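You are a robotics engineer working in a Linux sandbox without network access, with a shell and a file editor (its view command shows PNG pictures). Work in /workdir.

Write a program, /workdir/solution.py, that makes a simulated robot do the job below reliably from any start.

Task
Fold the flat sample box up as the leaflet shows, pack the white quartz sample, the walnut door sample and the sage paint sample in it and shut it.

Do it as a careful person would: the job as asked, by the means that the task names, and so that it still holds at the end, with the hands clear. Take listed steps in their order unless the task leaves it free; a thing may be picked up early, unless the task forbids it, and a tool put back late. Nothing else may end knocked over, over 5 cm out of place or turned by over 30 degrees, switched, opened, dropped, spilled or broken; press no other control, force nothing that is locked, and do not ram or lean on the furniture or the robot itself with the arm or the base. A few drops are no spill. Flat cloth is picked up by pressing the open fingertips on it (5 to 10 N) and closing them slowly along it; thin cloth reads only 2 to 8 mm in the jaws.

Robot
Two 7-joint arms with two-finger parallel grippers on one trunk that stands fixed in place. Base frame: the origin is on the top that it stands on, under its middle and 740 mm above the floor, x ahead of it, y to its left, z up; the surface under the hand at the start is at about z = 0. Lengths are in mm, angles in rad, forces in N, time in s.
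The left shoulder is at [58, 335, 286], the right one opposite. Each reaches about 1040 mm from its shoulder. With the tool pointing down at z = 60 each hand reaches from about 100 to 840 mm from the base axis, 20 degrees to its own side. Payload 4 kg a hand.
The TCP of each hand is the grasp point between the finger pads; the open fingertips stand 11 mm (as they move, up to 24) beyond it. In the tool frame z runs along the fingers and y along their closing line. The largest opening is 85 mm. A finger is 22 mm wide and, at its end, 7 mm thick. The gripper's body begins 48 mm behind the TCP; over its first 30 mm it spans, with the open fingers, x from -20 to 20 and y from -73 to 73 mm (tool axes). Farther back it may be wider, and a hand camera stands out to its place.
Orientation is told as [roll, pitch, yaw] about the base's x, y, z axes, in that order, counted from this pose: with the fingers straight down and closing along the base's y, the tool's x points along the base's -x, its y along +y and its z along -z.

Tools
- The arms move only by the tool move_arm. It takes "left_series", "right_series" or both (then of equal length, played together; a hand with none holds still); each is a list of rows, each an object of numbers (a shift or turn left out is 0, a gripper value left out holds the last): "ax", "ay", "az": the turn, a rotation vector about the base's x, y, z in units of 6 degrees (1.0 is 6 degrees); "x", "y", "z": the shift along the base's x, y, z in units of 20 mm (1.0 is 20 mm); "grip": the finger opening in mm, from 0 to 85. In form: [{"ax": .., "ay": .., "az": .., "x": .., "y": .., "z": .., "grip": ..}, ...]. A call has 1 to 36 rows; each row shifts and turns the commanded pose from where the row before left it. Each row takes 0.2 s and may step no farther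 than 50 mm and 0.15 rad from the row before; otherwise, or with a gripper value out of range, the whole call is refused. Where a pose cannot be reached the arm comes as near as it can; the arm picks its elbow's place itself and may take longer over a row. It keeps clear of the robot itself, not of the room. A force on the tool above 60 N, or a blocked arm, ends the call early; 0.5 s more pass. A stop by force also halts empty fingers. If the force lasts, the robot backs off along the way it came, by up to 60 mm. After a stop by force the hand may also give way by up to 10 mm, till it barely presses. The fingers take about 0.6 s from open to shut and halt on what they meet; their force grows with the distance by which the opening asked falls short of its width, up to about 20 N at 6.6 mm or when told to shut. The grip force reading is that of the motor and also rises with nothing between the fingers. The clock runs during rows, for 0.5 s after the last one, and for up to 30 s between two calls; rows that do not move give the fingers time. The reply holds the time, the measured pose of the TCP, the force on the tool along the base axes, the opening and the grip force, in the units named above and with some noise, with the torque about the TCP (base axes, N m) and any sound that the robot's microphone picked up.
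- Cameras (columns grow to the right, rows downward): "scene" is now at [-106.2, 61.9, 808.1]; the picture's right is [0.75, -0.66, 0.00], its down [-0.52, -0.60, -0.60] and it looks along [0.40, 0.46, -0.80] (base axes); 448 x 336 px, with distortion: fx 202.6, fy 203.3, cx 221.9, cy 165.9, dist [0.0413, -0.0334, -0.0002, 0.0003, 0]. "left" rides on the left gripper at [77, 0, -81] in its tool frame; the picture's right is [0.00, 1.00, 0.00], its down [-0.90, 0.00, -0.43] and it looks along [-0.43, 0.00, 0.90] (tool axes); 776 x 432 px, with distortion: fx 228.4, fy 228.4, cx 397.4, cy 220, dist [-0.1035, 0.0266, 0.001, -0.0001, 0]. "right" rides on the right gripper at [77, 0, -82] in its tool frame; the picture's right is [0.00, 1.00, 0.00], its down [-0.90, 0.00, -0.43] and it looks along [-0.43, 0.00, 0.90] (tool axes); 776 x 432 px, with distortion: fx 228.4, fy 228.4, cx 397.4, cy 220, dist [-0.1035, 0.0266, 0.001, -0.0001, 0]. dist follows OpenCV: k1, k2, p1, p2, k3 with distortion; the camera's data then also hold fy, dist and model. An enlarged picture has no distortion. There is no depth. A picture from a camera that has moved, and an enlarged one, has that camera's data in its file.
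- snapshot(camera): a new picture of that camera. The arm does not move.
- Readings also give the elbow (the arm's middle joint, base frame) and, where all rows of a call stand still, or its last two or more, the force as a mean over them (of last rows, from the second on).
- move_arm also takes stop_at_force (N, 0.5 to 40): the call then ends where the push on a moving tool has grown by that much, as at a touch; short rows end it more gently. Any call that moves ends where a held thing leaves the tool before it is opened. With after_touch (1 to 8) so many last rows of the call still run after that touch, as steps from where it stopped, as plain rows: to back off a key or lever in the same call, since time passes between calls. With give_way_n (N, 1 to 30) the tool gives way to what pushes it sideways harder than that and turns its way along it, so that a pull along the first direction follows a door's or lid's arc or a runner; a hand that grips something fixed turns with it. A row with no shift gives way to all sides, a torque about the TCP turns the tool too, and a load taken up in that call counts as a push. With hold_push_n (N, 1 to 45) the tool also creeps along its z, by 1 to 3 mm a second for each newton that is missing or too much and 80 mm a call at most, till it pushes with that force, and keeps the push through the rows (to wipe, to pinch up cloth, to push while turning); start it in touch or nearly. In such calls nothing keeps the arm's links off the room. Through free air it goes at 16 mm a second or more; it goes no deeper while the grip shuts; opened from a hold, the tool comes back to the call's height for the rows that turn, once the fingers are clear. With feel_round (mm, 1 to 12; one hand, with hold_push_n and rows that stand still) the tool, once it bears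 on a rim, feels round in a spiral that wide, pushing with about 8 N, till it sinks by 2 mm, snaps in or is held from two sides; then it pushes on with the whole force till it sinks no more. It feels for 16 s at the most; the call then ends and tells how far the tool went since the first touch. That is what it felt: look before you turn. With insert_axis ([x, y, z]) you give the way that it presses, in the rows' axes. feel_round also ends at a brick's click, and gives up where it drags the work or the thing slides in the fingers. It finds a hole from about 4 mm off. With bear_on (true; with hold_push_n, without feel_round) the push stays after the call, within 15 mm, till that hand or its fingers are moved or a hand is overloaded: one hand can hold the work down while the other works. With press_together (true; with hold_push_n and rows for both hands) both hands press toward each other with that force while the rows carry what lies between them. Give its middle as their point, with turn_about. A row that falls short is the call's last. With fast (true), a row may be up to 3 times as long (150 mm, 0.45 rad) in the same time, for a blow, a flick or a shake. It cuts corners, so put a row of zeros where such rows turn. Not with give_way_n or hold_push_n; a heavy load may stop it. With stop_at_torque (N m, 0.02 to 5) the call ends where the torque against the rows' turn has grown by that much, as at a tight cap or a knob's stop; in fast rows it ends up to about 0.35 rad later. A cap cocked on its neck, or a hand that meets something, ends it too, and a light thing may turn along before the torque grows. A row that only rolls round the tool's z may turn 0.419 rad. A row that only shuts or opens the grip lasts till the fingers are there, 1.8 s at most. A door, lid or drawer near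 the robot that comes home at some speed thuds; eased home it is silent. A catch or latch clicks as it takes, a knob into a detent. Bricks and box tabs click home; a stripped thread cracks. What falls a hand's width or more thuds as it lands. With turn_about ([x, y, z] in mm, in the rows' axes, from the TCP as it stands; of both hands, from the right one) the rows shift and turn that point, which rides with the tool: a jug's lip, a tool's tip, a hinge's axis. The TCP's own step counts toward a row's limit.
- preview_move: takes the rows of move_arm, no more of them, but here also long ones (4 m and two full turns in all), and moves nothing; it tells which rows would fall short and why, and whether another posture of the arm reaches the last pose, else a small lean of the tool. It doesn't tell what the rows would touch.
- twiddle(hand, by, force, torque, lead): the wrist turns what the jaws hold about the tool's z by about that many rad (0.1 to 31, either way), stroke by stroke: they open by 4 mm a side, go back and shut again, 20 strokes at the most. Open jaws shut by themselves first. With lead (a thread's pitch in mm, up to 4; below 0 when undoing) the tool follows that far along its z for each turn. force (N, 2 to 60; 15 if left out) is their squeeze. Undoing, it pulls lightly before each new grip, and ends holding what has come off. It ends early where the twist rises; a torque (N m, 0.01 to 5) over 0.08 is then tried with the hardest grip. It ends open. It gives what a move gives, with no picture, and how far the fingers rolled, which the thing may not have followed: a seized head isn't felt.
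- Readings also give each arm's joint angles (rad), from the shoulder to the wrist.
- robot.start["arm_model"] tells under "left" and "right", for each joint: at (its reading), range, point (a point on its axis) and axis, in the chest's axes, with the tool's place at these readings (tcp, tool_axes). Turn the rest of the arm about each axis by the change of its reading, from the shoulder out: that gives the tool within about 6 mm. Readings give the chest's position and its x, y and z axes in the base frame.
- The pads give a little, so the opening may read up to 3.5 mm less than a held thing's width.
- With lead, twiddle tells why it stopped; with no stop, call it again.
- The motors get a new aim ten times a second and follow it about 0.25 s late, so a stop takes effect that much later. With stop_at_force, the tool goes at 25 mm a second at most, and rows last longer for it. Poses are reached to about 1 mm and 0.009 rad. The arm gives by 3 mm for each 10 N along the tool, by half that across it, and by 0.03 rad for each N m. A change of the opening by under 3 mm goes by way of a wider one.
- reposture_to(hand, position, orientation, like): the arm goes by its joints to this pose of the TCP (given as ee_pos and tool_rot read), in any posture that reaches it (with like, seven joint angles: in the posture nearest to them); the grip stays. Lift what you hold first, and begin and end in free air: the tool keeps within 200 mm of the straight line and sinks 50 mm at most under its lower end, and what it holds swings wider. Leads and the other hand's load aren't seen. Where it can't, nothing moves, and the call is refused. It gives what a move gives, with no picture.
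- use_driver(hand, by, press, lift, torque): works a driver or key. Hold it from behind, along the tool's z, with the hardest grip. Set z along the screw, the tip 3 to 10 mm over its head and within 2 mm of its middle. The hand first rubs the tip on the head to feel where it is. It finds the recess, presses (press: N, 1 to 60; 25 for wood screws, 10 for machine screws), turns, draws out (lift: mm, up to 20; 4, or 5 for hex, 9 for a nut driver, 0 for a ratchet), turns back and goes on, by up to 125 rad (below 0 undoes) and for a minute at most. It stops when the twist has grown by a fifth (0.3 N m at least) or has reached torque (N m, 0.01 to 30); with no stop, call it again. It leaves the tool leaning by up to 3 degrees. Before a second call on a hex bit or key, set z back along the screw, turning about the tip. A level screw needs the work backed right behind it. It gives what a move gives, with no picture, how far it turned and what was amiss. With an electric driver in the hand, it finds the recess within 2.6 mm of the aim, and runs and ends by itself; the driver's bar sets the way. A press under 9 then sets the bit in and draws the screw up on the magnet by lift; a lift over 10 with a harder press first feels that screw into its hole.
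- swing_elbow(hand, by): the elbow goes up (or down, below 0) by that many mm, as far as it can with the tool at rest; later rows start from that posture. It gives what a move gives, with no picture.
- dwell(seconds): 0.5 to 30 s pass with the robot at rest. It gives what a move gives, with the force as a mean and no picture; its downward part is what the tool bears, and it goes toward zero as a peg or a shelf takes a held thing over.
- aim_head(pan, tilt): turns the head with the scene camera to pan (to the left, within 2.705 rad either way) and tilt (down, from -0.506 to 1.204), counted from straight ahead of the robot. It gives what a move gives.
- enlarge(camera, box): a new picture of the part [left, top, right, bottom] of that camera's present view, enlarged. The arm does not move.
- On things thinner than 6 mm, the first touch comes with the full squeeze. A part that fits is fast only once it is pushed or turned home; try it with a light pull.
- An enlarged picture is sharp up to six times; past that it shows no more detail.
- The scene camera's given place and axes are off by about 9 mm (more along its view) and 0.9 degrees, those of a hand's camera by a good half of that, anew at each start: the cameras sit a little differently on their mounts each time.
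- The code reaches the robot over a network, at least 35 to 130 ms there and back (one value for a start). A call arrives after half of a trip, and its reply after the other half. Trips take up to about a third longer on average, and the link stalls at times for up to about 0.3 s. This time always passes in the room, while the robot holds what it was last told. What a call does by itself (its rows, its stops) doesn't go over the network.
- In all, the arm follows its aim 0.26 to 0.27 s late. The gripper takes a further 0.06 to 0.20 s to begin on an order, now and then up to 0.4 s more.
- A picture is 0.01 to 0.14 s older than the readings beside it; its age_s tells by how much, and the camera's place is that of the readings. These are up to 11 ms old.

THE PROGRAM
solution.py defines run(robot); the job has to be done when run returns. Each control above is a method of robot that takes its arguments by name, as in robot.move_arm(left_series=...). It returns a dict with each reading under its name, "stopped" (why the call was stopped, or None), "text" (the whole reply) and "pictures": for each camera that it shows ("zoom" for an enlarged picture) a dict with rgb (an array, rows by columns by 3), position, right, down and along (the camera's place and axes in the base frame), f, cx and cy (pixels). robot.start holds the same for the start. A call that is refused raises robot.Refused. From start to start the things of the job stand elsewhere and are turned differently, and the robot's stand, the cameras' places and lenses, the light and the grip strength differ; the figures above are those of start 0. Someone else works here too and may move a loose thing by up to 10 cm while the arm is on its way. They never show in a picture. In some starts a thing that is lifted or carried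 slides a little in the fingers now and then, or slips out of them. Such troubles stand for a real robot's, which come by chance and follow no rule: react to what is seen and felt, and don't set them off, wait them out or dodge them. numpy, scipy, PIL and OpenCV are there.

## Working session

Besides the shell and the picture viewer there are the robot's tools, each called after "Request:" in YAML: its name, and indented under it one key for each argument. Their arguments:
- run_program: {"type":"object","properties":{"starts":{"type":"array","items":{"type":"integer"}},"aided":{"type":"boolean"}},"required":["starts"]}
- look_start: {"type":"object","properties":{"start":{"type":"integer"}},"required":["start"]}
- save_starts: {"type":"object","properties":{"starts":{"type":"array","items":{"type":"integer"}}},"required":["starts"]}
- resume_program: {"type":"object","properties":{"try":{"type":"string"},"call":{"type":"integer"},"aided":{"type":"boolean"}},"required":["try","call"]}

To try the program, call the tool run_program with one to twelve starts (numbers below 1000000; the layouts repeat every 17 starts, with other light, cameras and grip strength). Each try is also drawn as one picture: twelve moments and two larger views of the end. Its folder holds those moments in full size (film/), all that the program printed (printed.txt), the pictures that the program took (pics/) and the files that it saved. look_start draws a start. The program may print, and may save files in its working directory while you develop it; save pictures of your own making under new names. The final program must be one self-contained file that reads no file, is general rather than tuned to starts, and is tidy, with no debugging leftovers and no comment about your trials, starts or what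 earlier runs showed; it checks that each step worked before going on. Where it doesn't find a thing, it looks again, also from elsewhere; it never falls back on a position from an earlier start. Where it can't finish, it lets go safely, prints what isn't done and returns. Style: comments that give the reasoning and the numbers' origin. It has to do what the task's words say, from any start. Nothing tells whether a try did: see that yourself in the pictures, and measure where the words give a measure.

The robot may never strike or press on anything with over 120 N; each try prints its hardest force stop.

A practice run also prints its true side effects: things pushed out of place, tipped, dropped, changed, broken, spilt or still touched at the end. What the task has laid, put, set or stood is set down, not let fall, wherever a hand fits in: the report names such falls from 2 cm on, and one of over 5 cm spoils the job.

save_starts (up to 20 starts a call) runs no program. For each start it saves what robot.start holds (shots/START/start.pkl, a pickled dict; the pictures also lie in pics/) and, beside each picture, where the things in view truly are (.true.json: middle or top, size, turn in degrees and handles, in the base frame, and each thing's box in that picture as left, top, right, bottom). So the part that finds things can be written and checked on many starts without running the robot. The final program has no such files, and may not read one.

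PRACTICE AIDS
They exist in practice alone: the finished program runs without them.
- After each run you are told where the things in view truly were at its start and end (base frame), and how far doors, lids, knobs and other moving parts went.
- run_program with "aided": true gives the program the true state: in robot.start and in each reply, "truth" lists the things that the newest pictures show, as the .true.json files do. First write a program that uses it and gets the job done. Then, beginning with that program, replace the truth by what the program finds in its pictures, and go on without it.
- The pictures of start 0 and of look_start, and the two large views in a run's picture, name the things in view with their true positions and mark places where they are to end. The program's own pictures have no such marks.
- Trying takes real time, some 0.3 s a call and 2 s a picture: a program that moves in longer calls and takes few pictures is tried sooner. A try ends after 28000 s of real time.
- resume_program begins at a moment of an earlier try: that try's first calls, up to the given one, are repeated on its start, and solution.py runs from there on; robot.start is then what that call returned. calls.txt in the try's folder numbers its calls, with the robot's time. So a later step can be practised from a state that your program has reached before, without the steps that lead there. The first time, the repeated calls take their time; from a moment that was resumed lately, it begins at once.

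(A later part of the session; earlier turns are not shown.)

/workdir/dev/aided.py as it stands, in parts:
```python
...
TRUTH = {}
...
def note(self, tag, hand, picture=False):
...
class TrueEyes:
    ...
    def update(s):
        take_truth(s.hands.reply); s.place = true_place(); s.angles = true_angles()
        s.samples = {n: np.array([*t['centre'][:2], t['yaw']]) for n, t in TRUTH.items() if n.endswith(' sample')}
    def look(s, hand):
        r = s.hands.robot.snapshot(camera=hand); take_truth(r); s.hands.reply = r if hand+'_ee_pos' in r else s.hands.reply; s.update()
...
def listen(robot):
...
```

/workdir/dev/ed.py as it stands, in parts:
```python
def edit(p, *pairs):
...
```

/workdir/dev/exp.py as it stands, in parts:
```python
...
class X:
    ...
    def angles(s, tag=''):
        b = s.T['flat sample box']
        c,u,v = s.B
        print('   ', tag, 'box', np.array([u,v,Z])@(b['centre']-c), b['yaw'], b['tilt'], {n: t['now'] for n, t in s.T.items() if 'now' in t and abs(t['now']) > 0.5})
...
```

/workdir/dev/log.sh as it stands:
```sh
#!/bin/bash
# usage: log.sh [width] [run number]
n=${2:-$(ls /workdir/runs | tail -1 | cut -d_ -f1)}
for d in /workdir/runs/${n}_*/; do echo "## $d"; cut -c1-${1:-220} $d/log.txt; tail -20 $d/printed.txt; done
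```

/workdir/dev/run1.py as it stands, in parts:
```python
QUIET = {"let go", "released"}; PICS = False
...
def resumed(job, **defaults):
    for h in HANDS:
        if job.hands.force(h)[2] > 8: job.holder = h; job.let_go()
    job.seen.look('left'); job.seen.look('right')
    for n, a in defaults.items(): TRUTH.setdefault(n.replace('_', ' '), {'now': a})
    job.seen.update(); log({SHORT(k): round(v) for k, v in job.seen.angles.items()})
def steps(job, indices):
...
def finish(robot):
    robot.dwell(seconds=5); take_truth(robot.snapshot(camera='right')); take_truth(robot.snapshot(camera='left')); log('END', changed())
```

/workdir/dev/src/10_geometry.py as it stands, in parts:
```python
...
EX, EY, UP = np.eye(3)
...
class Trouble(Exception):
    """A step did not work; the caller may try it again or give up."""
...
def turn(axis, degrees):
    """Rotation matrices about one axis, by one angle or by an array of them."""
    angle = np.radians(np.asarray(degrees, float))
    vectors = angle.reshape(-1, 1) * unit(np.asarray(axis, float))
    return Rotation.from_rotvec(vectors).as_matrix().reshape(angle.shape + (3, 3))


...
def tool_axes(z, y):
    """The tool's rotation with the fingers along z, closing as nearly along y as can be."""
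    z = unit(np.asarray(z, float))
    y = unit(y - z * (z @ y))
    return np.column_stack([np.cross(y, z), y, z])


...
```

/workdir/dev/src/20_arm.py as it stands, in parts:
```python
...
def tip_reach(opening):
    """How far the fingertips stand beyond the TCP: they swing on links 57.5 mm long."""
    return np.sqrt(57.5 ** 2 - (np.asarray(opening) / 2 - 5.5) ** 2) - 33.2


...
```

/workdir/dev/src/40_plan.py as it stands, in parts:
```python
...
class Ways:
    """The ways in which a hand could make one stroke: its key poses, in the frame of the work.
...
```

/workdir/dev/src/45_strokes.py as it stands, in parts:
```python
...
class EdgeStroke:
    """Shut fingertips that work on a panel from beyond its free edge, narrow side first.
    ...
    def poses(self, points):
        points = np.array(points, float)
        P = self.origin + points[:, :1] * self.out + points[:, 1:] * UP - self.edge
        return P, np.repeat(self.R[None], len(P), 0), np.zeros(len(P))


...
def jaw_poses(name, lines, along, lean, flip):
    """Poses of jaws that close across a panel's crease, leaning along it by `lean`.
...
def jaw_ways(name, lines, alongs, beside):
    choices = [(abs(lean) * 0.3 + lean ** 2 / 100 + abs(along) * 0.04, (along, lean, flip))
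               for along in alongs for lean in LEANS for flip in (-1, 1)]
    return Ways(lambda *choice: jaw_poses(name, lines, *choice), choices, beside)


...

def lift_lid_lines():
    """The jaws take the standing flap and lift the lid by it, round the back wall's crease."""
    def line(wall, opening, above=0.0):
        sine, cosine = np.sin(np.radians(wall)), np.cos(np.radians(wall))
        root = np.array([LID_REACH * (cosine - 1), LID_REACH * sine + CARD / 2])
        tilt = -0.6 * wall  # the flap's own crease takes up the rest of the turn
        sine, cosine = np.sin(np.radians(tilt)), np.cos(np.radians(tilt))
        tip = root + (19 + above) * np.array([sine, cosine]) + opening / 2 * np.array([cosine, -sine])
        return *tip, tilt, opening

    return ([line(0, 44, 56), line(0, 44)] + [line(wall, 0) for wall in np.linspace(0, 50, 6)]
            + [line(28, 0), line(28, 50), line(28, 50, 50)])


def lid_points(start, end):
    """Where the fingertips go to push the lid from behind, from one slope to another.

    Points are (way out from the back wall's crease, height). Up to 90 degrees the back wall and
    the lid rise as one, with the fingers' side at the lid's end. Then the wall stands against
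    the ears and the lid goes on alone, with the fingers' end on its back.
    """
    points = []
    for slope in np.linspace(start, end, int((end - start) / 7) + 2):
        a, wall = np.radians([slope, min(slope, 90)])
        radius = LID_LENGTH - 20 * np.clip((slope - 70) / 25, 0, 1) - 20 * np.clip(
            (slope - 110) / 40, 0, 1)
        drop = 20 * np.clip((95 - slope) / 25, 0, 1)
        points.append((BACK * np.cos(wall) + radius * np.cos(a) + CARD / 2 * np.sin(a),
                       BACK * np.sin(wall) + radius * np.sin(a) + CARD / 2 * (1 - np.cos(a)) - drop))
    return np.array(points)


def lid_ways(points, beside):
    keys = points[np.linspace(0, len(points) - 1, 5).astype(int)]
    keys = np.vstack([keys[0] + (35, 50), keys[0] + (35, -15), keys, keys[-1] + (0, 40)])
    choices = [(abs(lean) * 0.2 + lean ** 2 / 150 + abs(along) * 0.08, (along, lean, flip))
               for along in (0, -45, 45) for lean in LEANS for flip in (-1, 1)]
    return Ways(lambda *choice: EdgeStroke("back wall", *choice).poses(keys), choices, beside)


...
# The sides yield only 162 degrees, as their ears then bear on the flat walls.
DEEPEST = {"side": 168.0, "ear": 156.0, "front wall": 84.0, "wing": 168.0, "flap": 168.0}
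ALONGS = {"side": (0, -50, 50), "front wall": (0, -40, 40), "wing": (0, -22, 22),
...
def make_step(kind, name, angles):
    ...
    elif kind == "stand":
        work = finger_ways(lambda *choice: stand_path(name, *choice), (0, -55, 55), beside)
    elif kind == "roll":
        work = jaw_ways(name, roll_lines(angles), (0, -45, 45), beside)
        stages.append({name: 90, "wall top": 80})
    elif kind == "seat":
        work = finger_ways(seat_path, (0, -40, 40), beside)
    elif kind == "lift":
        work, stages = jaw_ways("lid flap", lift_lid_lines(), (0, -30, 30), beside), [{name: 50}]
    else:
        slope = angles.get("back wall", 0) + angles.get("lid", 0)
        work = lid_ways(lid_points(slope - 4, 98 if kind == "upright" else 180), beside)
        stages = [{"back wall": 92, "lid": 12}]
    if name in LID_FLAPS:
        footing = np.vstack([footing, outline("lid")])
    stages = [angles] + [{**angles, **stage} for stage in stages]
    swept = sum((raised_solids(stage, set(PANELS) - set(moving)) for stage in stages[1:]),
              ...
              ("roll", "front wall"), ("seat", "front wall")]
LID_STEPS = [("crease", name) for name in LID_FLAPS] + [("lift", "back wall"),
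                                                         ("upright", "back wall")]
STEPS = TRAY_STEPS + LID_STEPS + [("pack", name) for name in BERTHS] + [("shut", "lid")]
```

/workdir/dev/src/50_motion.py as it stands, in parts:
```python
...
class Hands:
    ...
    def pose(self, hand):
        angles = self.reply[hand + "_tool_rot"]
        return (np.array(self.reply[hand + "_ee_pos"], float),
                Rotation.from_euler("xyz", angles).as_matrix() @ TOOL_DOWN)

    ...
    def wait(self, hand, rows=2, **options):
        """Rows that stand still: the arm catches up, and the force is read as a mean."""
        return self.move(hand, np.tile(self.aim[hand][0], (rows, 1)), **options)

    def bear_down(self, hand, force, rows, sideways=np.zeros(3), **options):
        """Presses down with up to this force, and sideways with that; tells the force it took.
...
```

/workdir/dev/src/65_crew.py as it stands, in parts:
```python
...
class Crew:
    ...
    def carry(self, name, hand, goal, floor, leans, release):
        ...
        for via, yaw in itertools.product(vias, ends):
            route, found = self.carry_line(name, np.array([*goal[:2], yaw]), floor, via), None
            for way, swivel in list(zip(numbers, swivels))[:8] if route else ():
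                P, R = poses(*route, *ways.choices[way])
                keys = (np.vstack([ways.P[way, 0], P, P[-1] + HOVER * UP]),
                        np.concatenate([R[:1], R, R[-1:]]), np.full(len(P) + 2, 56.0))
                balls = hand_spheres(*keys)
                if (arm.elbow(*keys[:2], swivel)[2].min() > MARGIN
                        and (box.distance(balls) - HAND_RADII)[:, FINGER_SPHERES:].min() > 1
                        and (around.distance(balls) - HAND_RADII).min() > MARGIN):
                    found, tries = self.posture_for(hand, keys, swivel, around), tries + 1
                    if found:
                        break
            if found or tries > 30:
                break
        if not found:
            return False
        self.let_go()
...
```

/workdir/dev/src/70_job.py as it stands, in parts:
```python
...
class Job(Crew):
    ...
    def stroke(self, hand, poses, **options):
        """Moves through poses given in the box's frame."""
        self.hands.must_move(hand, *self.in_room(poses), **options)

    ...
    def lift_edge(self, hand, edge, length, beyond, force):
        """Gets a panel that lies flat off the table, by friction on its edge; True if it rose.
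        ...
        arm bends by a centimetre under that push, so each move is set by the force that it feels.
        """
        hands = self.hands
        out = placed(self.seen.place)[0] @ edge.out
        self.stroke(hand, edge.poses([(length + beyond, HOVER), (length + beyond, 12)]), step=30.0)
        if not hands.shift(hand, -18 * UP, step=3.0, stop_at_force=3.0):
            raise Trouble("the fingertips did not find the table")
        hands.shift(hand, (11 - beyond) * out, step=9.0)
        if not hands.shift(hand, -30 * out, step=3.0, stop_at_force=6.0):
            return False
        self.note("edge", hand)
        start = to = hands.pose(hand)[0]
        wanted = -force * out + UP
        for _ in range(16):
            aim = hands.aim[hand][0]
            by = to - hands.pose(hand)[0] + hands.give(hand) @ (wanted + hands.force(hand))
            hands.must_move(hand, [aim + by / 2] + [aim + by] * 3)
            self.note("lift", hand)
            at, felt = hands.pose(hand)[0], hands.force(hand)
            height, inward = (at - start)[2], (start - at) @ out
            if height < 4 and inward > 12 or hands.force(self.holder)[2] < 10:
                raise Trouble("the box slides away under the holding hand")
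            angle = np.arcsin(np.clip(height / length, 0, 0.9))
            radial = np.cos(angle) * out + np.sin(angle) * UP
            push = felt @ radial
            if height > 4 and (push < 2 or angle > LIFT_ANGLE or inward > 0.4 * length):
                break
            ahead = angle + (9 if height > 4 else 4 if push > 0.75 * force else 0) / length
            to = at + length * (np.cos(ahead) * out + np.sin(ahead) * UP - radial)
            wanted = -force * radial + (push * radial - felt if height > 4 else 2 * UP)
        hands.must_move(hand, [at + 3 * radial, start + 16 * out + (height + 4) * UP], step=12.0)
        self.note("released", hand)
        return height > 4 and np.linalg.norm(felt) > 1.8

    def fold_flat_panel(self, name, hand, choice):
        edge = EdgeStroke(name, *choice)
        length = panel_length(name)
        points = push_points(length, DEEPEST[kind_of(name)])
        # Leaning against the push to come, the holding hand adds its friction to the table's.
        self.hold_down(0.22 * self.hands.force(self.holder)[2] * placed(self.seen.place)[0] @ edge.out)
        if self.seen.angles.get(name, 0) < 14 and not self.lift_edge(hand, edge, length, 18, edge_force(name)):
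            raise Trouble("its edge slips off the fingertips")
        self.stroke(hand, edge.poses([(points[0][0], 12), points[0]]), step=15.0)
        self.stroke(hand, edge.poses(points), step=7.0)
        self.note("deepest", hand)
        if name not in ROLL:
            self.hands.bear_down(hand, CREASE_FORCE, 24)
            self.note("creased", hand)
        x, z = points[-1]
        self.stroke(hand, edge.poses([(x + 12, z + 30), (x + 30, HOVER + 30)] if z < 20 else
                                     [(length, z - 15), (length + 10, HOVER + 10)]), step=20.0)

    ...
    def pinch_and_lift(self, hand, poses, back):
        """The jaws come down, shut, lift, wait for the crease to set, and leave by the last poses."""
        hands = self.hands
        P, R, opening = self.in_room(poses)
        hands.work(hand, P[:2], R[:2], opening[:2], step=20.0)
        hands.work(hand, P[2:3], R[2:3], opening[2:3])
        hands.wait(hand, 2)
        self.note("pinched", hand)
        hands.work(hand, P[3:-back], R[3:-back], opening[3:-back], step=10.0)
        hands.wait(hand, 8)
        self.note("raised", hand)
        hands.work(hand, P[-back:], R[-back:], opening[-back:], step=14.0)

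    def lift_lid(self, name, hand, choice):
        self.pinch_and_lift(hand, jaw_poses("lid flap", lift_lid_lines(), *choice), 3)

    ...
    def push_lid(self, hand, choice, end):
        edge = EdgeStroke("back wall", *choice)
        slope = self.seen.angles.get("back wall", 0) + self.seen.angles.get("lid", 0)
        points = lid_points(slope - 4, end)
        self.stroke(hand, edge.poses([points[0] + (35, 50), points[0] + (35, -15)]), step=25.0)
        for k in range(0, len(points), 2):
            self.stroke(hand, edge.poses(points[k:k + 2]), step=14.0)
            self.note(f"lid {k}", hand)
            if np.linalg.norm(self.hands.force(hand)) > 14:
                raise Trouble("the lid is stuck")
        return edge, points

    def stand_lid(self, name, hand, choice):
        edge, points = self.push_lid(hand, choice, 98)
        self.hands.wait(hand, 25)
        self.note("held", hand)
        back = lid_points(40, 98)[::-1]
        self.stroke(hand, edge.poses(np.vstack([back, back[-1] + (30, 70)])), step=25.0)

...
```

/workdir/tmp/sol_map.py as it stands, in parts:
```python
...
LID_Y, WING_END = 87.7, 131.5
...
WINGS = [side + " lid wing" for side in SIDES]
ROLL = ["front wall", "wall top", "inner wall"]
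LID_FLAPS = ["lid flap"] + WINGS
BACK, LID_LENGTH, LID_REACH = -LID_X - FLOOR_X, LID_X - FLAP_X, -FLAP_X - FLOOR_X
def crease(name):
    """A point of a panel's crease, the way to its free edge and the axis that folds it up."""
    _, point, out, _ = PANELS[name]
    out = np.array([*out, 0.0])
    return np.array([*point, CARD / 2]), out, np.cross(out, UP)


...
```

```bash
cd /workdir && python3 - <<'EOF'
from dev.ed import edit
edit('70_job.py',
 ("""        start = to = hands.pose(hand)[0]
""","""        start = to = hands.pose(hand)[0]
        stride = max(9.0, length / 11)
"""),
 ("stop_at_force=6.0):\n            return False", "stop_at_force=min(6.0, 0.7 * force)):\n            return False"),
 ("(push < 2 or angle", "(push < min(2, force / 4) or angle"),
 ("ahead = angle + (9 if height > 4", "ahead = angle + (stride if height > 4"),
 ("return height > 4 and np.linalg.norm(felt) > 1.8", "return height > 4 and np.linalg.norm(felt) > min(1.8, force / 4)"),
 ("""    def stand_lid(self, name, hand, choice):
""","""    def stand_lid(self, name, hand, choice):
        if self.seen.angles.get("back wall", 0) < 7:
            if not self.lift_edge(hand, EdgeStroke(name, *choice), LID_REACH, 20, 4.0):
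                raise Trouble("its edge slips off the fingertips")
            self.seen.look(hand)
"""))
edit('45_strokes.py',
 ("""    keys = np.vstack([keys[0] + (35, 50), keys[0] + (35, -15), keys, keys[-1] + (0, 40)])
""","""    keys = np.vstack([keys[0] + (25, 90), keys[0] + (25, -15), keys, keys[-1] + (0, 40)])
    keys[:, 1] = np.maximum(keys[:, 1], 0)
"""),
 ("""LID_STEPS = [("crease", name) for name in LID_FLAPS] + [("lift", "back wall"),
                                                         ("upright", "back wall")]""",
  """LID_STEPS = [("crease", name) for name in LID_FLAPS] + [("upright", "back wall")]"""))
edit('70_job.py', ("""        self.stroke(hand, edge.poses([points[0] + (35, 50), points[0] + (35, -15)]), step=25.0)
""","""        points[:, 1] = np.maximum(points[:, 1], 4)
        self.stroke(hand, edge.poses([points[0] + (25, 50), points[0] + (25, 0)]), step=25.0)
"""))
EOF
grep -n " 84[2-5]\." runs/049_start9/calls.txt
cat > dev/x5.py <<'EOF'
START = 9
def run(robot):
    listen(robot); job = Job(robot); h = job.hands
    resumed(job, front_wall=89.5, wall_top=93, inner_wall=86, left_front_ear=89.5, right_front_ear=89.5, left_side=91, right_side=91, left_back_ear=94, right_back_ear=91, lid_flap=100, left_lid_wing=100, right_lid_wing=100)
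    for n, c, y in (('white quartz sample', [632, 616, 10], -45), ('walnut door sample', [423, 663, 10], 16), ('sage paint sample', [720, 480, 10], -135)):
        TRUTH[n] = {'centre': c, 'yaw': y}
    job.seen.update()
    if steps(job, (14,)):
        for k in (15, 16, 17): steps(job, (k,))
        steps(job, (18,))
    finish(robot)
def shut_lid(self, name, hand, choice):
    edge, points = self.push_lid(hand, choice, 180)
    self.hands.bear_down(hand, 15.0, 30)
    self.note("pressed", hand, True)
    for up in (2, 8, 16, 30, 50, 90, 140):
        self.stroke(hand, edge.poses([points[-1] + (0, up)]), step=4.); self.note(f'up {up}', hand, True)
Job.shut_lid = shut_lid
PICS = True; QUIET = {'let go'}
EOF
dev/build.sh dev/truthroom.py dev/aided.py dev/run1.py dev/x5.py
```

```text
413:413 843.2 s move_arm
414:414 843.3 s snapshot
```

Request:
resume_program:
  try: "049_start9"
  call: 414
  aided: true

```text
start 9: the program ran to its end; ended at 990 s after 89 calls; force stops 0; side effects: none; picture: runs/055_start9/film.png
truly, at the start (base frame, mm): flat sample box middle [312.0, 362.0, 2.0], turned 108.0 degrees; white quartz sample middle [632.0, 616.0, 10.0], turned -45.0 degrees; flat sample box inside top [310.0, 361.0, 3.0], turned 108.0 degrees; walnut door sample middle [423.0, 663.0, 10.0], turned 16.0 degrees; sage paint sample middle [600.0, 354.0, 10.0], turned -135.0 degrees; sample box leaflet middle [364.0, 30.0, 133.0], turned -142.0 degrees; flat sample box right front ear middle [392.0, 511.0, 2.0], turned to -0.0 degrees (shut 90.0, open 0.0); flat sample box wall top middle [456.0, 408.0, 2.0], turned to -0.0 degrees (shut 90.0, open 0.0); flat sample box front wall middle [428.0, 399.0, 2.0], turned to -0.0 degrees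 (shut 90.0, open 0.0); flat sample box inner wall middle [483.0, 417.0, 2.0], turned to 0.0 degrees (shut 90.0, open 0.0); flat sample box right side middle [276.0, 473.0, 2.0], turned to 0.0 degrees (shut 90.0, open 0.0); flat sample box left front ear middle [465.0, 288.0, 2.0], turned to -0.0 degrees (shut 90.0, open 0.0); flat sample box left side middle [348.0, 250.0, 2.0], turned to 0.0 degrees (shut 90.0, open 0.0); flat sample box left back ear middle [233.0, 213.0, 2.0], turned to 0.0 degrees (shut 90.0, open 0.0); flat sample box right back ear middle [160.0, 435.0, 2.0], turned to 0.0 degrees (shut 90.0, open 0.0); flat sample box back wall middle [196.0, 324.0, 2.0], turned to -0.0 degrees (shut 90.0, open 0.0)
truly, at the end (base frame, mm): flat sample box middle [456.0, 363.0, 2.0], turned 109.0 degrees; walnut door sample middle [423.0, 663.0, 10.0], turned 16.0 degrees; sage paint sample middle [720.0, 480.0, 10.0], turned -135.0 degrees; flat sample box lid flap middle [506.0, 381.0, 142.0], turned to 99.3 degrees (shut 90.0, open 0.0); flat sample box lid middle [428.0, 353.0, 107.0], turned to 61.3 degrees (shut 90.0, open 0.0); flat sample box left lid wing middle [469.0, 279.0, 93.0], turned to 100.0 degrees (shut 90.0, open 0.0); flat sample box wall top middle [544.0, 394.0, 52.0], turned to 92.7 degrees (shut 90.0, open 0.0); flat sample box left side middle [486.0, 277.0, 27.0], turned to 91.1 degrees (shut 90.0, open 0.0); flat sample box inner wall middle [541.0, 393.0, 27.0], turned to 86.5 degrees (shut 90.0, open 0.0); flat sample box front wall middle [547.0, 395.0, 27.0], turned to 89.5 degrees (shut 90.0, open 0.0); flat sample box left back ear middle [388.0, 273.0, 26.0], turned to 89.3 degrees (shut 90.0, open 0.0); flat sample box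 back wall middle [362.0, 330.0, 27.0], turned to 82.3 degrees (shut 90.0, open 0.0); flat sample box right side middle [426.0, 449.0, 27.0], turned to 91.0 degrees (shut 90.0, open 0.0); sample box leaflet middle [364.0, 30.0, 133.0], turned -142.0 degrees
truly, parts that move: flat sample box right front ear turns from 90 (shut) to 0 (open) degrees: -0 at the start, -0 to 89.6 on the way, 89.6 at the end; flat sample box wall top turns from 90 (shut) to 0 (open) degrees: -0 at the start, -0 to 93 on the way, 92.7 at the end; flat sample box front wall turns from 90 (shut) to 0 (open) degrees: -0 at the start, -0 to 89.5 on the way, 89.5 at the end; flat sample box inner wall turns from 90 (shut) to 0 (open) degrees: 0 at the start, 0 to 86.5 on the way, 86.5 at the end; flat sample box right side turns from 90 (shut) to 0 (open) degrees: 0 at the start, 0 to 91.1 on the way, 91 at the end; flat sample box left front ear turns from 90 (shut) to 0 (open) degrees: -0 at the start, -0 to -0 on the way, -0 at the end; flat sample box left side turns from 90 (shut) to 0 (open) degrees: 0 at the start, 0 to 91.2 on the way, 91.1 at the end; flat sample box left back ear turns from 90 (shut) to 0 (open) degrees: 0 at the start, 0 to 159.2 on the way, 89.3 at the end
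```

```bash
cd /workdir; dev/log.sh 200 | head -120
```

```text
## /workdir/runs/055_start9/
{'lbe': 94, 'iw': 86, 'rs': 91, 'wt': 93, 'ls': 91, 'rbe': 91, 'bw': 0, 'llw': 100, 'lid': 0, 'rlw': 100, 'flap': 100, 'fw': 90, 'lfe': 90, 'rfe': 90}
== 14 upright back wall
   score 51.0
  853 bear l tip=0,0,7 e=0,0,0 F=1,1,39 w=0 oF=0,0,0  fw=90 iw=86 lbe=94 lfe=90 llw=100 ls=91 flap=100 rbe=91 rfe=90 rlw=100 rs=91 wt=93 box=[458. 363.  19.]t0
   way right (-45, -24, -1)
  866 edge r tip=-343,-45,1 e=0,0,0 F=-1,1,1 w=0 oF=1,0,39  lbe=93
  868 lift r tip=-343,-45,2 e=-3,0,-1 F=-3,-2,0 w=0 oF=2,0,39  
  869 lift r tip=-342,-45,8 e=-5,0,-1 F=-6,-1,0 w=0 oF=2,0,40  bw=1 lid=1
  870 lift r tip=-341,-45,29 e=-2,0,-1 F=-3,-1,1 w=0 oF=1,0,39  bw=4 lid=4
  872 lift r tip=-337,-45,51 e=-2,0,0 F=-3,-1,0 w=0 oF=2,1,39  bw=6 lid=7
  873 lift r tip=-331,-45,71 e=-3,0,0 F=-4,1,0 w=0 oF=2,0,38  bw=9 lid=10
  875 lift r tip=-323,-45,92 e=-2,0,0 F=-4,0,0 w=0 oF=1,0,40  bw=12 lid=13
  876 lift r tip=-313,-45,111 e=-1,0,0 F=-3,0,1 w=0 oF=1,1,38  bw=16 lid=16
  878 lift r tip=-301,-45,129 e=-1,0,0 F=-3,-1,2 w=0 oF=2,0,39  bw=17 lid=21
  879 lift r tip=-288,-46,146 e=-1,0,1 F=-1,0,1 w=0 oF=2,1,39  bw=20 lid=24
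  881 lift r tip=-272,-46,161 e=0,0,0 F=-3,1,2 w=0 oF=1,0,39  lid=30
  882 lift r tip=-257,-47,175 e=0,0,0 F=-1,-1,0 w=0 oF=2,0,40  bw=2 lid=5
  885 released r tip=-358,-45,179 e=1,0,0 F=1,-1,-1 w=0 oF=1,1,39  
  888 lid 0 r tip=-340,-44,23 e=-1,1,1 F=-2,0,1 w=0 oF=1,0,39  bw=3 lid=7
  890 lid 2 r tip=-324,-45,75 e=-1,0,0 F=-1,-1,0 w=0 oF=2,0,40  bw=9 lid=16
  891 lid 4 r tip=-296,-45,124 e=-1,0,0 F=-2,0,1 w=0 oF=1,1,39  bw=17 lid=23
  893 lid 6 r tip=-259,-45,164 e=-1,0,0 F=-1,0,0 w=0 oF=2,0,39  bw=24 lid=31
  894 lid 8 r tip=-211,-45,194 e=0,0,0 F=-2,0,0 w=0 oF=2,0,39  bw=33 lid=38
  896 lid 10 r tip=-159,-44,212 e=-1,1,-1 F=-1,0,1 w=0 oF=1,0,39  bw=44 lid=42
  897 lid 12 r tip=-107,-44,218 e=-1,1,0 F=-1,0,0 w=0 oF=1,0,38  bw=57 lid=43
  898 lid 14 r tip=-87,-44,217 e=-1,1,0 F=-1,1,1 w=0 oF=2,0,38  bw=62
  904 held r tip=-87,-44,217 e=-1,1,0 F=-1,-1,0 w=0 oF=2,0,38  
  909 done r tip=-320,-44,203 e=-2,1,-1 F=0,-2,1 w=0 oF=1,0,38  bw=26 lid=20
== 15 pack white quartz sample
   score 80.0
  921 grasped l tip=248,181,5 e=-1,-1,0 F=0,0,0 w=48 oF=0,1,0  bw=25 lid=19 box=[456. 363.  19.]t0
  928 carried l tip=-52,0,16 e=1,0,1 F=0,0,-2 w=48 oF=-1,0,1  
  929 down l tip=-52,0,8 e=0,0,0 F=1,0,-2 w=48 oF=-1,-1,0  
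== 16 pack walnut door sample
   score 73.0
TROUBLE no hand can take it to the box
  932 trouble l tip=-53,-1,88 e=0,0,0 F=0,1,0 w=58 oF=-1,1,0  
  932 trouble r tip=-317,-45,203 e=-1,1,-1 F=-1,1,0 w=0 oF=0,1,0  
== 17 pack sage paint sample
   score 73.0
TROUBLE no hand can take it to the box
  932 trouble l tip=-53,-1,88 e=0,0,0 F=0,1,0 w=58 oF=-1,1,0  
  932 trouble r tip=-317,-45,203 e=-1,1,-1 F=-1,1,0 w=0 oF=0,1,0  
== 18 shut lid
   score 72.0
   way left (-45, -12, -1)
  948 lid 0 l tip=-266,-45,154 e=0,0,-1 F=0,0,0 w=0 oF=1,1,0  bw=30 lid=22
  950 lid 2 l tip=-221,-46,188 e=-1,-1,0 F=-1,-1,0 w=0 oF=0,0,0  bw=40 lid=27
  952 lid 4 l tip=-167,-45,209 e=0,0,0 F=-1,-1,0 w=0 oF=1,0,0  bw=50 lid=32
  953 lid 6 l tip=-111,-45,217 e=0,0,0 F=0,0,1 w=0 oF=0,1,0  bw=60 lid=37
  955 lid 8 l tip=-72,-45,213 e=0,0,0 F=-1,-1,0 w=0 oF=0,0,0  bw=68 lid=42
  956 lid 10 l tip=-36,-44,196 e=0,1,-1 F=0,0,0 w=0 oF=0,0,0  bw=78
  958 lid 12 l tip=-8,-45,170 e=0,0,0 F=-1,0,1 w=0 oF=0,0,1  bw=90
  959 lid 14 l tip=11,-45,138 e=0,0,0 F=0,2,0 w=0 oF=0,0,0  lid=54
  961 lid 16 l tip=26,-45,106 e=0,0,0 F=0,1,1 w=0 oF=-1,0,0  lid=68
  962 lid 18 l tip=35,-45,72 e=0,0,0 F=0,0,0 w=0 oF=0,0,1  lid=82
  963 lid 20 l tip=36,-45,55 e=0,0,-1 F=0,1,1 w=0 oF=-1,1,-1  lid=89
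  970 pressed l tip=34,-44,49 e=0,0,0 F=2,0,16 w=0 oF=0,-1,0  lid=92 flap=102
  971 up 2 l tip=32,-42,50 e=0,0,0 F=-1,0,0 w=0 oF=0,-1,-1  bw=88 lid=94 flap=99
  973 up 8 l tip=37,-46,64 e=1,-1,0 F=-1,-1,1 w=0 oF=0,1,-1  lid=89
  974 up 16 l tip=36,-46,72 e=1,-1,1 F=0,1,0 w=0 oF=0,-1,-1  bw=87 lbe=92 lid=86
  976 up 30 l tip=37,-45,86 e=1,0,1 F=0,-1,0 w=0 oF=0,1,-1  lbe=91 lid=81
  978 up 50 l tip=36,-45,106 e=1,0,1 F=-1,-1,0 w=0 oF=1,0,0  bw=86 lbe=90 lid=75 rbe=90
  981 up 90 l tip=37,-46,146 e=1,-1,0 F=-1,0,0 w=0 oF=0,0,0  bw=84 lbe=89 lid=65 rbe=89
  984 up 140 l tip=36,-45,195 e=1,0,-1 F=-1,-1,-1 w=0 oF=0,1,0  bw=82 lid=61
  984 done l tip=36,-45,195 e=1,0,-1 F=-1,-1,-1 w=0 oF=0,1,0  
END 
```

```bash
cd /workdir && sed -n '319,323p' runs/047_start9/calls.txt && python3 - <<'EOF'
from dev.ed import edit
edit('45_strokes.py',
 (("def lift_lid_lines():", "def lid_points("), '''def lift_path(side, lean, flip):
    """The jaws take a standing wing and lift the lid by it, round the back wall's crease."""
    point, _, axis = crease("back wall")
    grip = np.array([-238.0, SIDES[side] * LID_Y, 15.0])
    P, R, opening = [], [], []
    for wall, above, width in ([(0, 64, 40), (0, 0, 40)] + [(a, 0, 0) for a in range(0, 51, 10)]
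                               + [(50, 0, 36), (50, 45, 36)]):
        R.append(turn(axis, lean + 0.4 * wall) @ tool_axes(-UP, flip * EY))
        tip = point + turn(axis, wall) @ (grip - point) * (1 + wall / 5000)
        P.append(tip - (tip_reach(width) + above) * R[-1][:, 2])
        opening.append(width)
    return np.array(P), np.array(R), np.array(opening, float)


def lift_ways(beside):
    choices = [(abs(lean + 10) * 0.25 + (lean + 10) ** 2 / 150, (side, lean, flip))
               for side in SIDES for lean in (-20, -10, 0, 12) for flip in (-1, 1)]
    return Ways(lift_path, choices, beside)


'''),
 ("""        work, stages = jaw_ways("lid flap", lift_lid_lines(), (0, -30, 30), beside), [{name: 50}]""",
  """        work, stages = lift_ways(beside), [{name: 50}]"""),
 ("""+ [("upright", "back wall")]""", """+ [("lift", "back wall"),
                                                         ("upright", "back wall")]"""),
 ('"wing": 168.0', '"wing": 140.0'))
edit('70_job.py',
 ("""        if self.seen.angles.get("back wall", 0) < 7:
            if not self.lift_edge(hand, EdgeStroke(name, *choice), LID_REACH, 20, 4.0):
                raise Trouble("its edge slips off the fingertips")
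            self.seen.look(hand)
""", ""),
 ("""jaw_poses("lid flap", lift_lid_lines(), *choice), 3)""", "lift_path(*choice), 2)"),
 ("        hands.wait(hand, 8)\n", "        hands.wait(hand, 20)\n"),
 ("""        if name not in ROLL:
            self.hands.bear_down""", """        if name in WINGS:
            self.hands.wait(hand, 24)
            self.note("creased", hand)
        elif name not in ROLL:
            self.hands.bear_down"""),
 ("if z < 20 else", "if x < 0 else"))
edit('65_crew.py', ("FINGER_SPHERES:].min() > 1\n", "FINGER_SPHERES:].min() > -3\n"))
EOF
cat > dev/x5.py <<'EOF'
START = 9
def run(robot):
    listen(robot); job = Job(robot); h = job.hands
    resumed(job, front_wall=89.5, wall_top=93, inner_wall=86, left_front_ear=89.5, right_front_ear=89.5, left_side=91, right_side=91, left_back_ear=81, right_back_ear=74, lid_flap=100)
    for n, c, y in (('white quartz sample', [632, 616, 10], -45), ('walnut door sample', [423, 663, 10], 16), ('sage paint sample', [720, 480, 10], -135)):
        TRUTH[n] = {'centre': c, 'yaw': y}
    job.seen.update()
    DEEPEST['wing'] = 132.
    ok = steps(job, (2, 6, 12))
    DEEPEST['wing'] = 143.
    if ok and steps(job, (13, 14, 15)):
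        for k in (16, 17, 18): steps(job, (k,))
        steps(job, (19,))
    finish(robot)
def shut_lid(self, name, hand, choice):
    edge, points = self.push_lid(hand, choice, 180)
    self.hands.bear_down(hand, 10.0, 30)
    self.note("pressed", hand, True)
    for up in (2, 8, 16, 30, 50, 90, 140):
        self.stroke(hand, edge.poses([points[-1] + (0, up)]), step=4.); self.note(f'up {up}', hand, True)
Job.shut_lid = shut_lid
PICS = True; QUIET = {'let go', 'lift', 'bear', 'edge', 'released', 'grasped', 'carried'}
EOF
dev/build.sh dev/truthroom.py dev/aided.py dev/run1.py dev/x5.py
```

```text
319 651.8 s move_arm
320 653.6 s move_arm
321 653.7 s snapshot
322 655.4 s move_arm
323 656.3 s move_arm
```

Request:
resume_program:
  try: "047_start9"
  call: 321
  aided: true

```text
start 9: the program ran to its end; ended at 1039 s after 194 calls; force stops 0; side effects: sample box lid is still touched; picture: runs/056_start9/film.png
truly, at the start (base frame, mm): flat sample box middle [312.0, 362.0, 2.0], turned 108.0 degrees; white quartz sample middle [632.0, 616.0, 10.0], turned -45.0 degrees; flat sample box inside top [310.0, 361.0, 3.0], turned 108.0 degrees; walnut door sample middle [423.0, 663.0, 10.0], turned 16.0 degrees; sage paint sample middle [600.0, 354.0, 10.0], turned -135.0 degrees; sample box leaflet middle [364.0, 30.0, 133.0], turned -142.0 degrees; flat sample box right front ear middle [392.0, 511.0, 2.0], turned to -0.0 degrees (shut 90.0, open 0.0); flat sample box wall top middle [456.0, 408.0, 2.0], turned to -0.0 degrees (shut 90.0, open 0.0); flat sample box front wall middle [428.0, 399.0, 2.0], turned to -0.0 degrees (shut 90.0, open 0.0); flat sample box inner wall middle [483.0, 417.0, 2.0], turned to 0.0 degrees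 (shut 90.0, open 0.0); flat sample box right side middle [276.0, 473.0, 2.0], turned to 0.0 degrees (shut 90.0, open 0.0); flat sample box left front ear middle [465.0, 288.0, 2.0], turned to -0.0 degrees (shut 90.0, open 0.0); flat sample box left side middle [348.0, 250.0, 2.0], turned to 0.0 degrees (shut 90.0, open 0.0); flat sample box left back ear middle [233.0, 213.0, 2.0], turned to 0.0 degrees (shut 90.0, open 0.0); flat sample box right back ear middle [160.0, 435.0, 2.0], turned to 0.0 degrees (shut 90.0, open 0.0); flat sample box back wall middle [196.0, 324.0, 2.0], turned to -0.0 degrees (shut 90.0, open 0.0)
truly, at the end (base frame, mm): flat sample box middle [518.0, 435.0, 2.0], turned 112.0 degrees; white quartz sample middle [467.0, 417.0, 13.0], turned -69.0 degrees; walnut door sample middle [554.0, 408.0, 13.0], turned 22.0 degrees; sage paint sample middle [530.0, 472.0, 13.0], turned -158.0 degrees; flat sample box left lid wing middle [534.0, 340.0, 112.0], turned to 69.1 degrees (shut 90.0, open 0.0); flat sample box lid middle [484.0, 421.0, 121.0], turned to 40.6 degrees (shut 90.0, open 0.0); flat sample box lid flap middle [553.0, 448.0, 174.0], turned to 100.4 degrees (shut 90.0, open 0.0); flat sample box left side middle [551.0, 350.0, 27.0], turned to 91.1 degrees (shut 90.0, open 0.0); flat sample box back wall middle [428.0, 399.0, 27.0], turned to 90.6 degrees (shut 90.0, open 0.0); flat sample box wall top middle [604.0, 469.0, 52.0], turned to 92.8 degrees (shut 90.0, open 0.0); flat sample box left front ear middle [627.0, 412.0, 26.0], turned to 89.6 degrees (shut 90.0, open 0.0); flat sample box inner wall middle [601.0, 468.0, 27.0], turned to 86.4 degrees (shut 90.0, open 0.0); flat sample box front wall middle [608.0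, 470.0, 27.0], turned to 89.5 degrees (shut 90.0, open 0.0); flat sample box right side middle [484.0, 520.0, 27.0], turned to 89.4 degrees (shut 90.0, open 0.0); sample box leaflet middle [364.0, 30.0, 133.0], turned -142.0 degrees
truly, parts that move: flat sample box right front ear turns from 90 (shut) to 0 (open) degrees: -0 at the start, -0 to 89.6 on the way, 89.6 at the end; flat sample box wall top turns from 90 (shut) to 0 (open) degrees: -0 at the start, -0 to 94.9 on the way, 92.8 at the end; flat sample box front wall turns from 90 (shut) to 0 (open) degrees: -0 at the start, -0 to 89.6 on the way, 89.5 at the end; flat sample box inner wall turns from 90 (shut) to 0 (open) degrees: 0 at the start, 0 to 86.4 on the way, 86.4 at the end; flat sample box right side turns from 90 (shut) to 0 (open) degrees: 0 at the start, 0 to 91.2 on the way, 89.4 at the end; flat sample box left front ear turns from 90 (shut) to 0 (open) degrees: -0 at the start, -0 to 89.6 on the way, 89.6 at the end; flat sample box left side turns from 90 (shut) to 0 (open) degrees: 0 at the start, 0 to 91.3 on the way, 91.1 at the end; flat sample box left back ear turns from 90 (shut) to 0 (open) degrees: 0 at the start, 0 to 155.3 on the way, 92.5 at the end
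```

```bash
cd /workdir; dev/log.sh 200 | head -120
```

```text
## /workdir/runs/056_start9/
{'bw': 0, 'lid': 0, 'rbe': 74, 'lbe': 81, 'flap': 101, 'rlw': 1, 'llw': 1, 'rs': 91, 'ls': 91, 'iw': 86, 'wt': 93, 'fw': 90, 'lfe': 90, 'rfe': 90}
== 2 ear right back ear
   score 49.0
   way left (90, 14, 180)
  688 deepest l tip=-66,58,28 e=0,0,0 F=-1,-1,0 w=0 oF=-1,-2,23  fw=90 iw=86 lbe=81 lfe=90 llw=1 ls=91 flap=101 rbe=157 rfe=90 rlw=1 rs=91 wt=93 box=[461. 369.  19.]t0
  690 done l tip=-101,53,78 e=1,0,0 F=0,0,0 w=0 oF=-2,-2,23  rbe=92
== 6 ear left back ear
   score 59.0
   way right (180, 14, 90)
  735 deepest r tip=-64,-62,27 e=0,0,0 F=-1,0,-1 w=0 oF=0,0,40  lbe=155 box=[460. 365.  19.]t0
  737 done r tip=-102,-53,78 e=0,0,0 F=1,0,-1 w=0 oF=1,0,40  lbe=90
== 12 crease left lid wing
   score 52.0
   way right (0, 12, -1)
  782 deepest r tip=-265,-80,28 e=0,-1,2 F=-1,-3,4 w=0 oF=-1,6,39  llw=126 lid=0 flap=100 box=[458. 364.  19.]t0
  788 creased r tip=-265,-80,28 e=0,-1,2 F=0,-2,4 w=0 oF=-1,5,40  
  790 done r tip=-265,-109,108 e=0,0,-1 F=0,-1,0 w=0 oF=-2,7,39  llw=73
== 13 crease right lid wing
   score 57.0
   way left (22, 24, 1)
  836 deepest l tip=-243,76,24 e=0,1,1 F=1,4,3 w=0 oF=0,-8,40  rlw=138 box=[458. 363.  19.]t0
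  842 creased l tip=-243,76,24 e=0,0,0 F=0,3,3 w=0 oF=1,-8,40  rlw=139
  844 done l tip=-243,106,110 e=0,0,-1 F=0,1,1 w=0 oF=1,-8,40  rlw=81
== 14 lift back wall
   score 72.0
   way right ('left', -10, 1)
  867 pinched r tip=-237,-87,16 e=1,1,1 F=1,2,1 w=3 oF=1,0,39  bw=1 llw=89 lid=-1 box=[456. 361.  19.]t0
  875 raised r tip=-180,-88,115 e=-2,0,-5 F=-2,3,-6 w=3 oF=0,-2,38  bw=51 lid=-7 box=[456. 360.  19.]t0
  877 done r tip=-170,-87,165 e=0,0,1 F=0,0,1 w=36 oF=0,-2,38  bw=13 llw=73 lid=-3
== 15 upright back wall
   score 51.0
   way right (-45, -24, -1)
  920 lid 0 r tip=-333,-45,48 e=0,1,0 F=1,2,0 w=0 oF=2,0,39  bw=18 lid=-2 box=[483. 423.  19.]t0
  922 lid 2 r tip=-312,-45,99 e=-1,0,0 F=-2,0,1 w=0 oF=2,1,37  bw=28 lid=2
  923 lid 4 r tip=-280,-45,143 e=-1,0,-1 F=-2,1,1 w=0 oF=2,1,37  bw=39 lid=5
  925 lid 6 r tip=-236,-45,180 e=0,0,0 F=-2,-1,0 w=0 oF=2,0,38  bw=50 lid=9
  926 lid 8 r tip=-186,-45,204 e=0,0,-1 F=-1,0,0 w=0 oF=2,0,38  bw=62 lid=10
  928 lid 10 r tip=-131,-44,216 e=-1,1,-2 F=0,0,1 w=0 oF=2,0,38  bw=76
  930 lid 12 r tip=-87,-45,217 e=-1,0,-1 F=0,-1,0 w=0 oF=2,0,39  bw=89
  935 held r tip=-87,-44,216 e=-1,1,-1 F=0,-1,0 w=0 oF=2,0,38  lid=9
  940 done r tip=-319,-44,203 e=-1,1,-1 F=0,0,0 w=0 oF=2,1,38  bw=37 lid=-0
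== 16 pack white quartz sample
   score 80.0
  960 down l tip=-54,2,8 e=0,0,0 F=0,0,-2 w=48 oF=0,0,0  bw=36 lid=-1 box=[481. 422.  19.]t0
== 17 pack walnut door sample
   score 73.0
  980 down l tip=25,-33,8 e=0,0,0 F=0,1,0 w=48 oF=0,1,-1  
== 18 pack sage paint sample
   score 73.0
 1009 down l tip=25,31,8 e=0,0,0 F=0,1,0 w=48 oF=0,0,0  
== 19 shut lid
   score 67.0
   way left (-45, -24, -1)
 1021 lid 0 l tip=-293,-45,127 e=0,0,0 F=0,0,0 w=0 oF=0,0,0  bw=38
 1022 lid 2 l tip=-254,-44,168 e=1,1,1 F=1,0,0 w=0 oF=0,0,-1  bw=51 lid=1
 1024 lid 4 l tip=-208,-45,196 e=0,0,1 F=-1,1,1 w=0 oF=0,0,0  bw=63 lid=3
 1026 lid 6 l tip=-154,-45,214 e=0,0,0 F=-1,-1,0 w=0 oF=-1,0,0  bw=75 lid=5
 1027 lid 8 l tip=-102,-45,219 e=1,0,0 F=-1,0,0 w=0 oF=0,0,1  bw=87 lid=6
 1029 lid 10 l tip=-65,-45,214 e=0,0,1 F=-1,0,0 w=0 oF=0,0,0  bw=90 lid=15
 1030 lid 12 l tip=-32,-46,195 e=0,-1,0 F=0,-1,1 w=0 oF=0,0,-1  lid=28
 1032 lid 14 l tip=-6,-45,171 e=0,0,2 F=-1,0,3 w=0 oF=0,0,0  lid=40 rlw=80 box=[483. 423.  20.]t0
 1033 lid 16 l tip=12,-46,145 e=0,-2,7 F=-5,-2,14 w=0 oF=0,0,-1  bw=91 lbe=92 llw=72 box=[517. 434.  22.]t0
TROUBLE the lid is stuck
 1033 trouble l tip=12,-46,145 e=0,-2,7 F=-5,-2,14 w=0 oF=0,0,-1  
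 1033 trouble r tip=-423,-465,411 e=0,0,0 F=0,0,-1 w=0 oF=-5,-2,14  
END llw=69 lid=41 rbe=93 rlw=77 rs=89 box=[518. 435.  22.]t0
```

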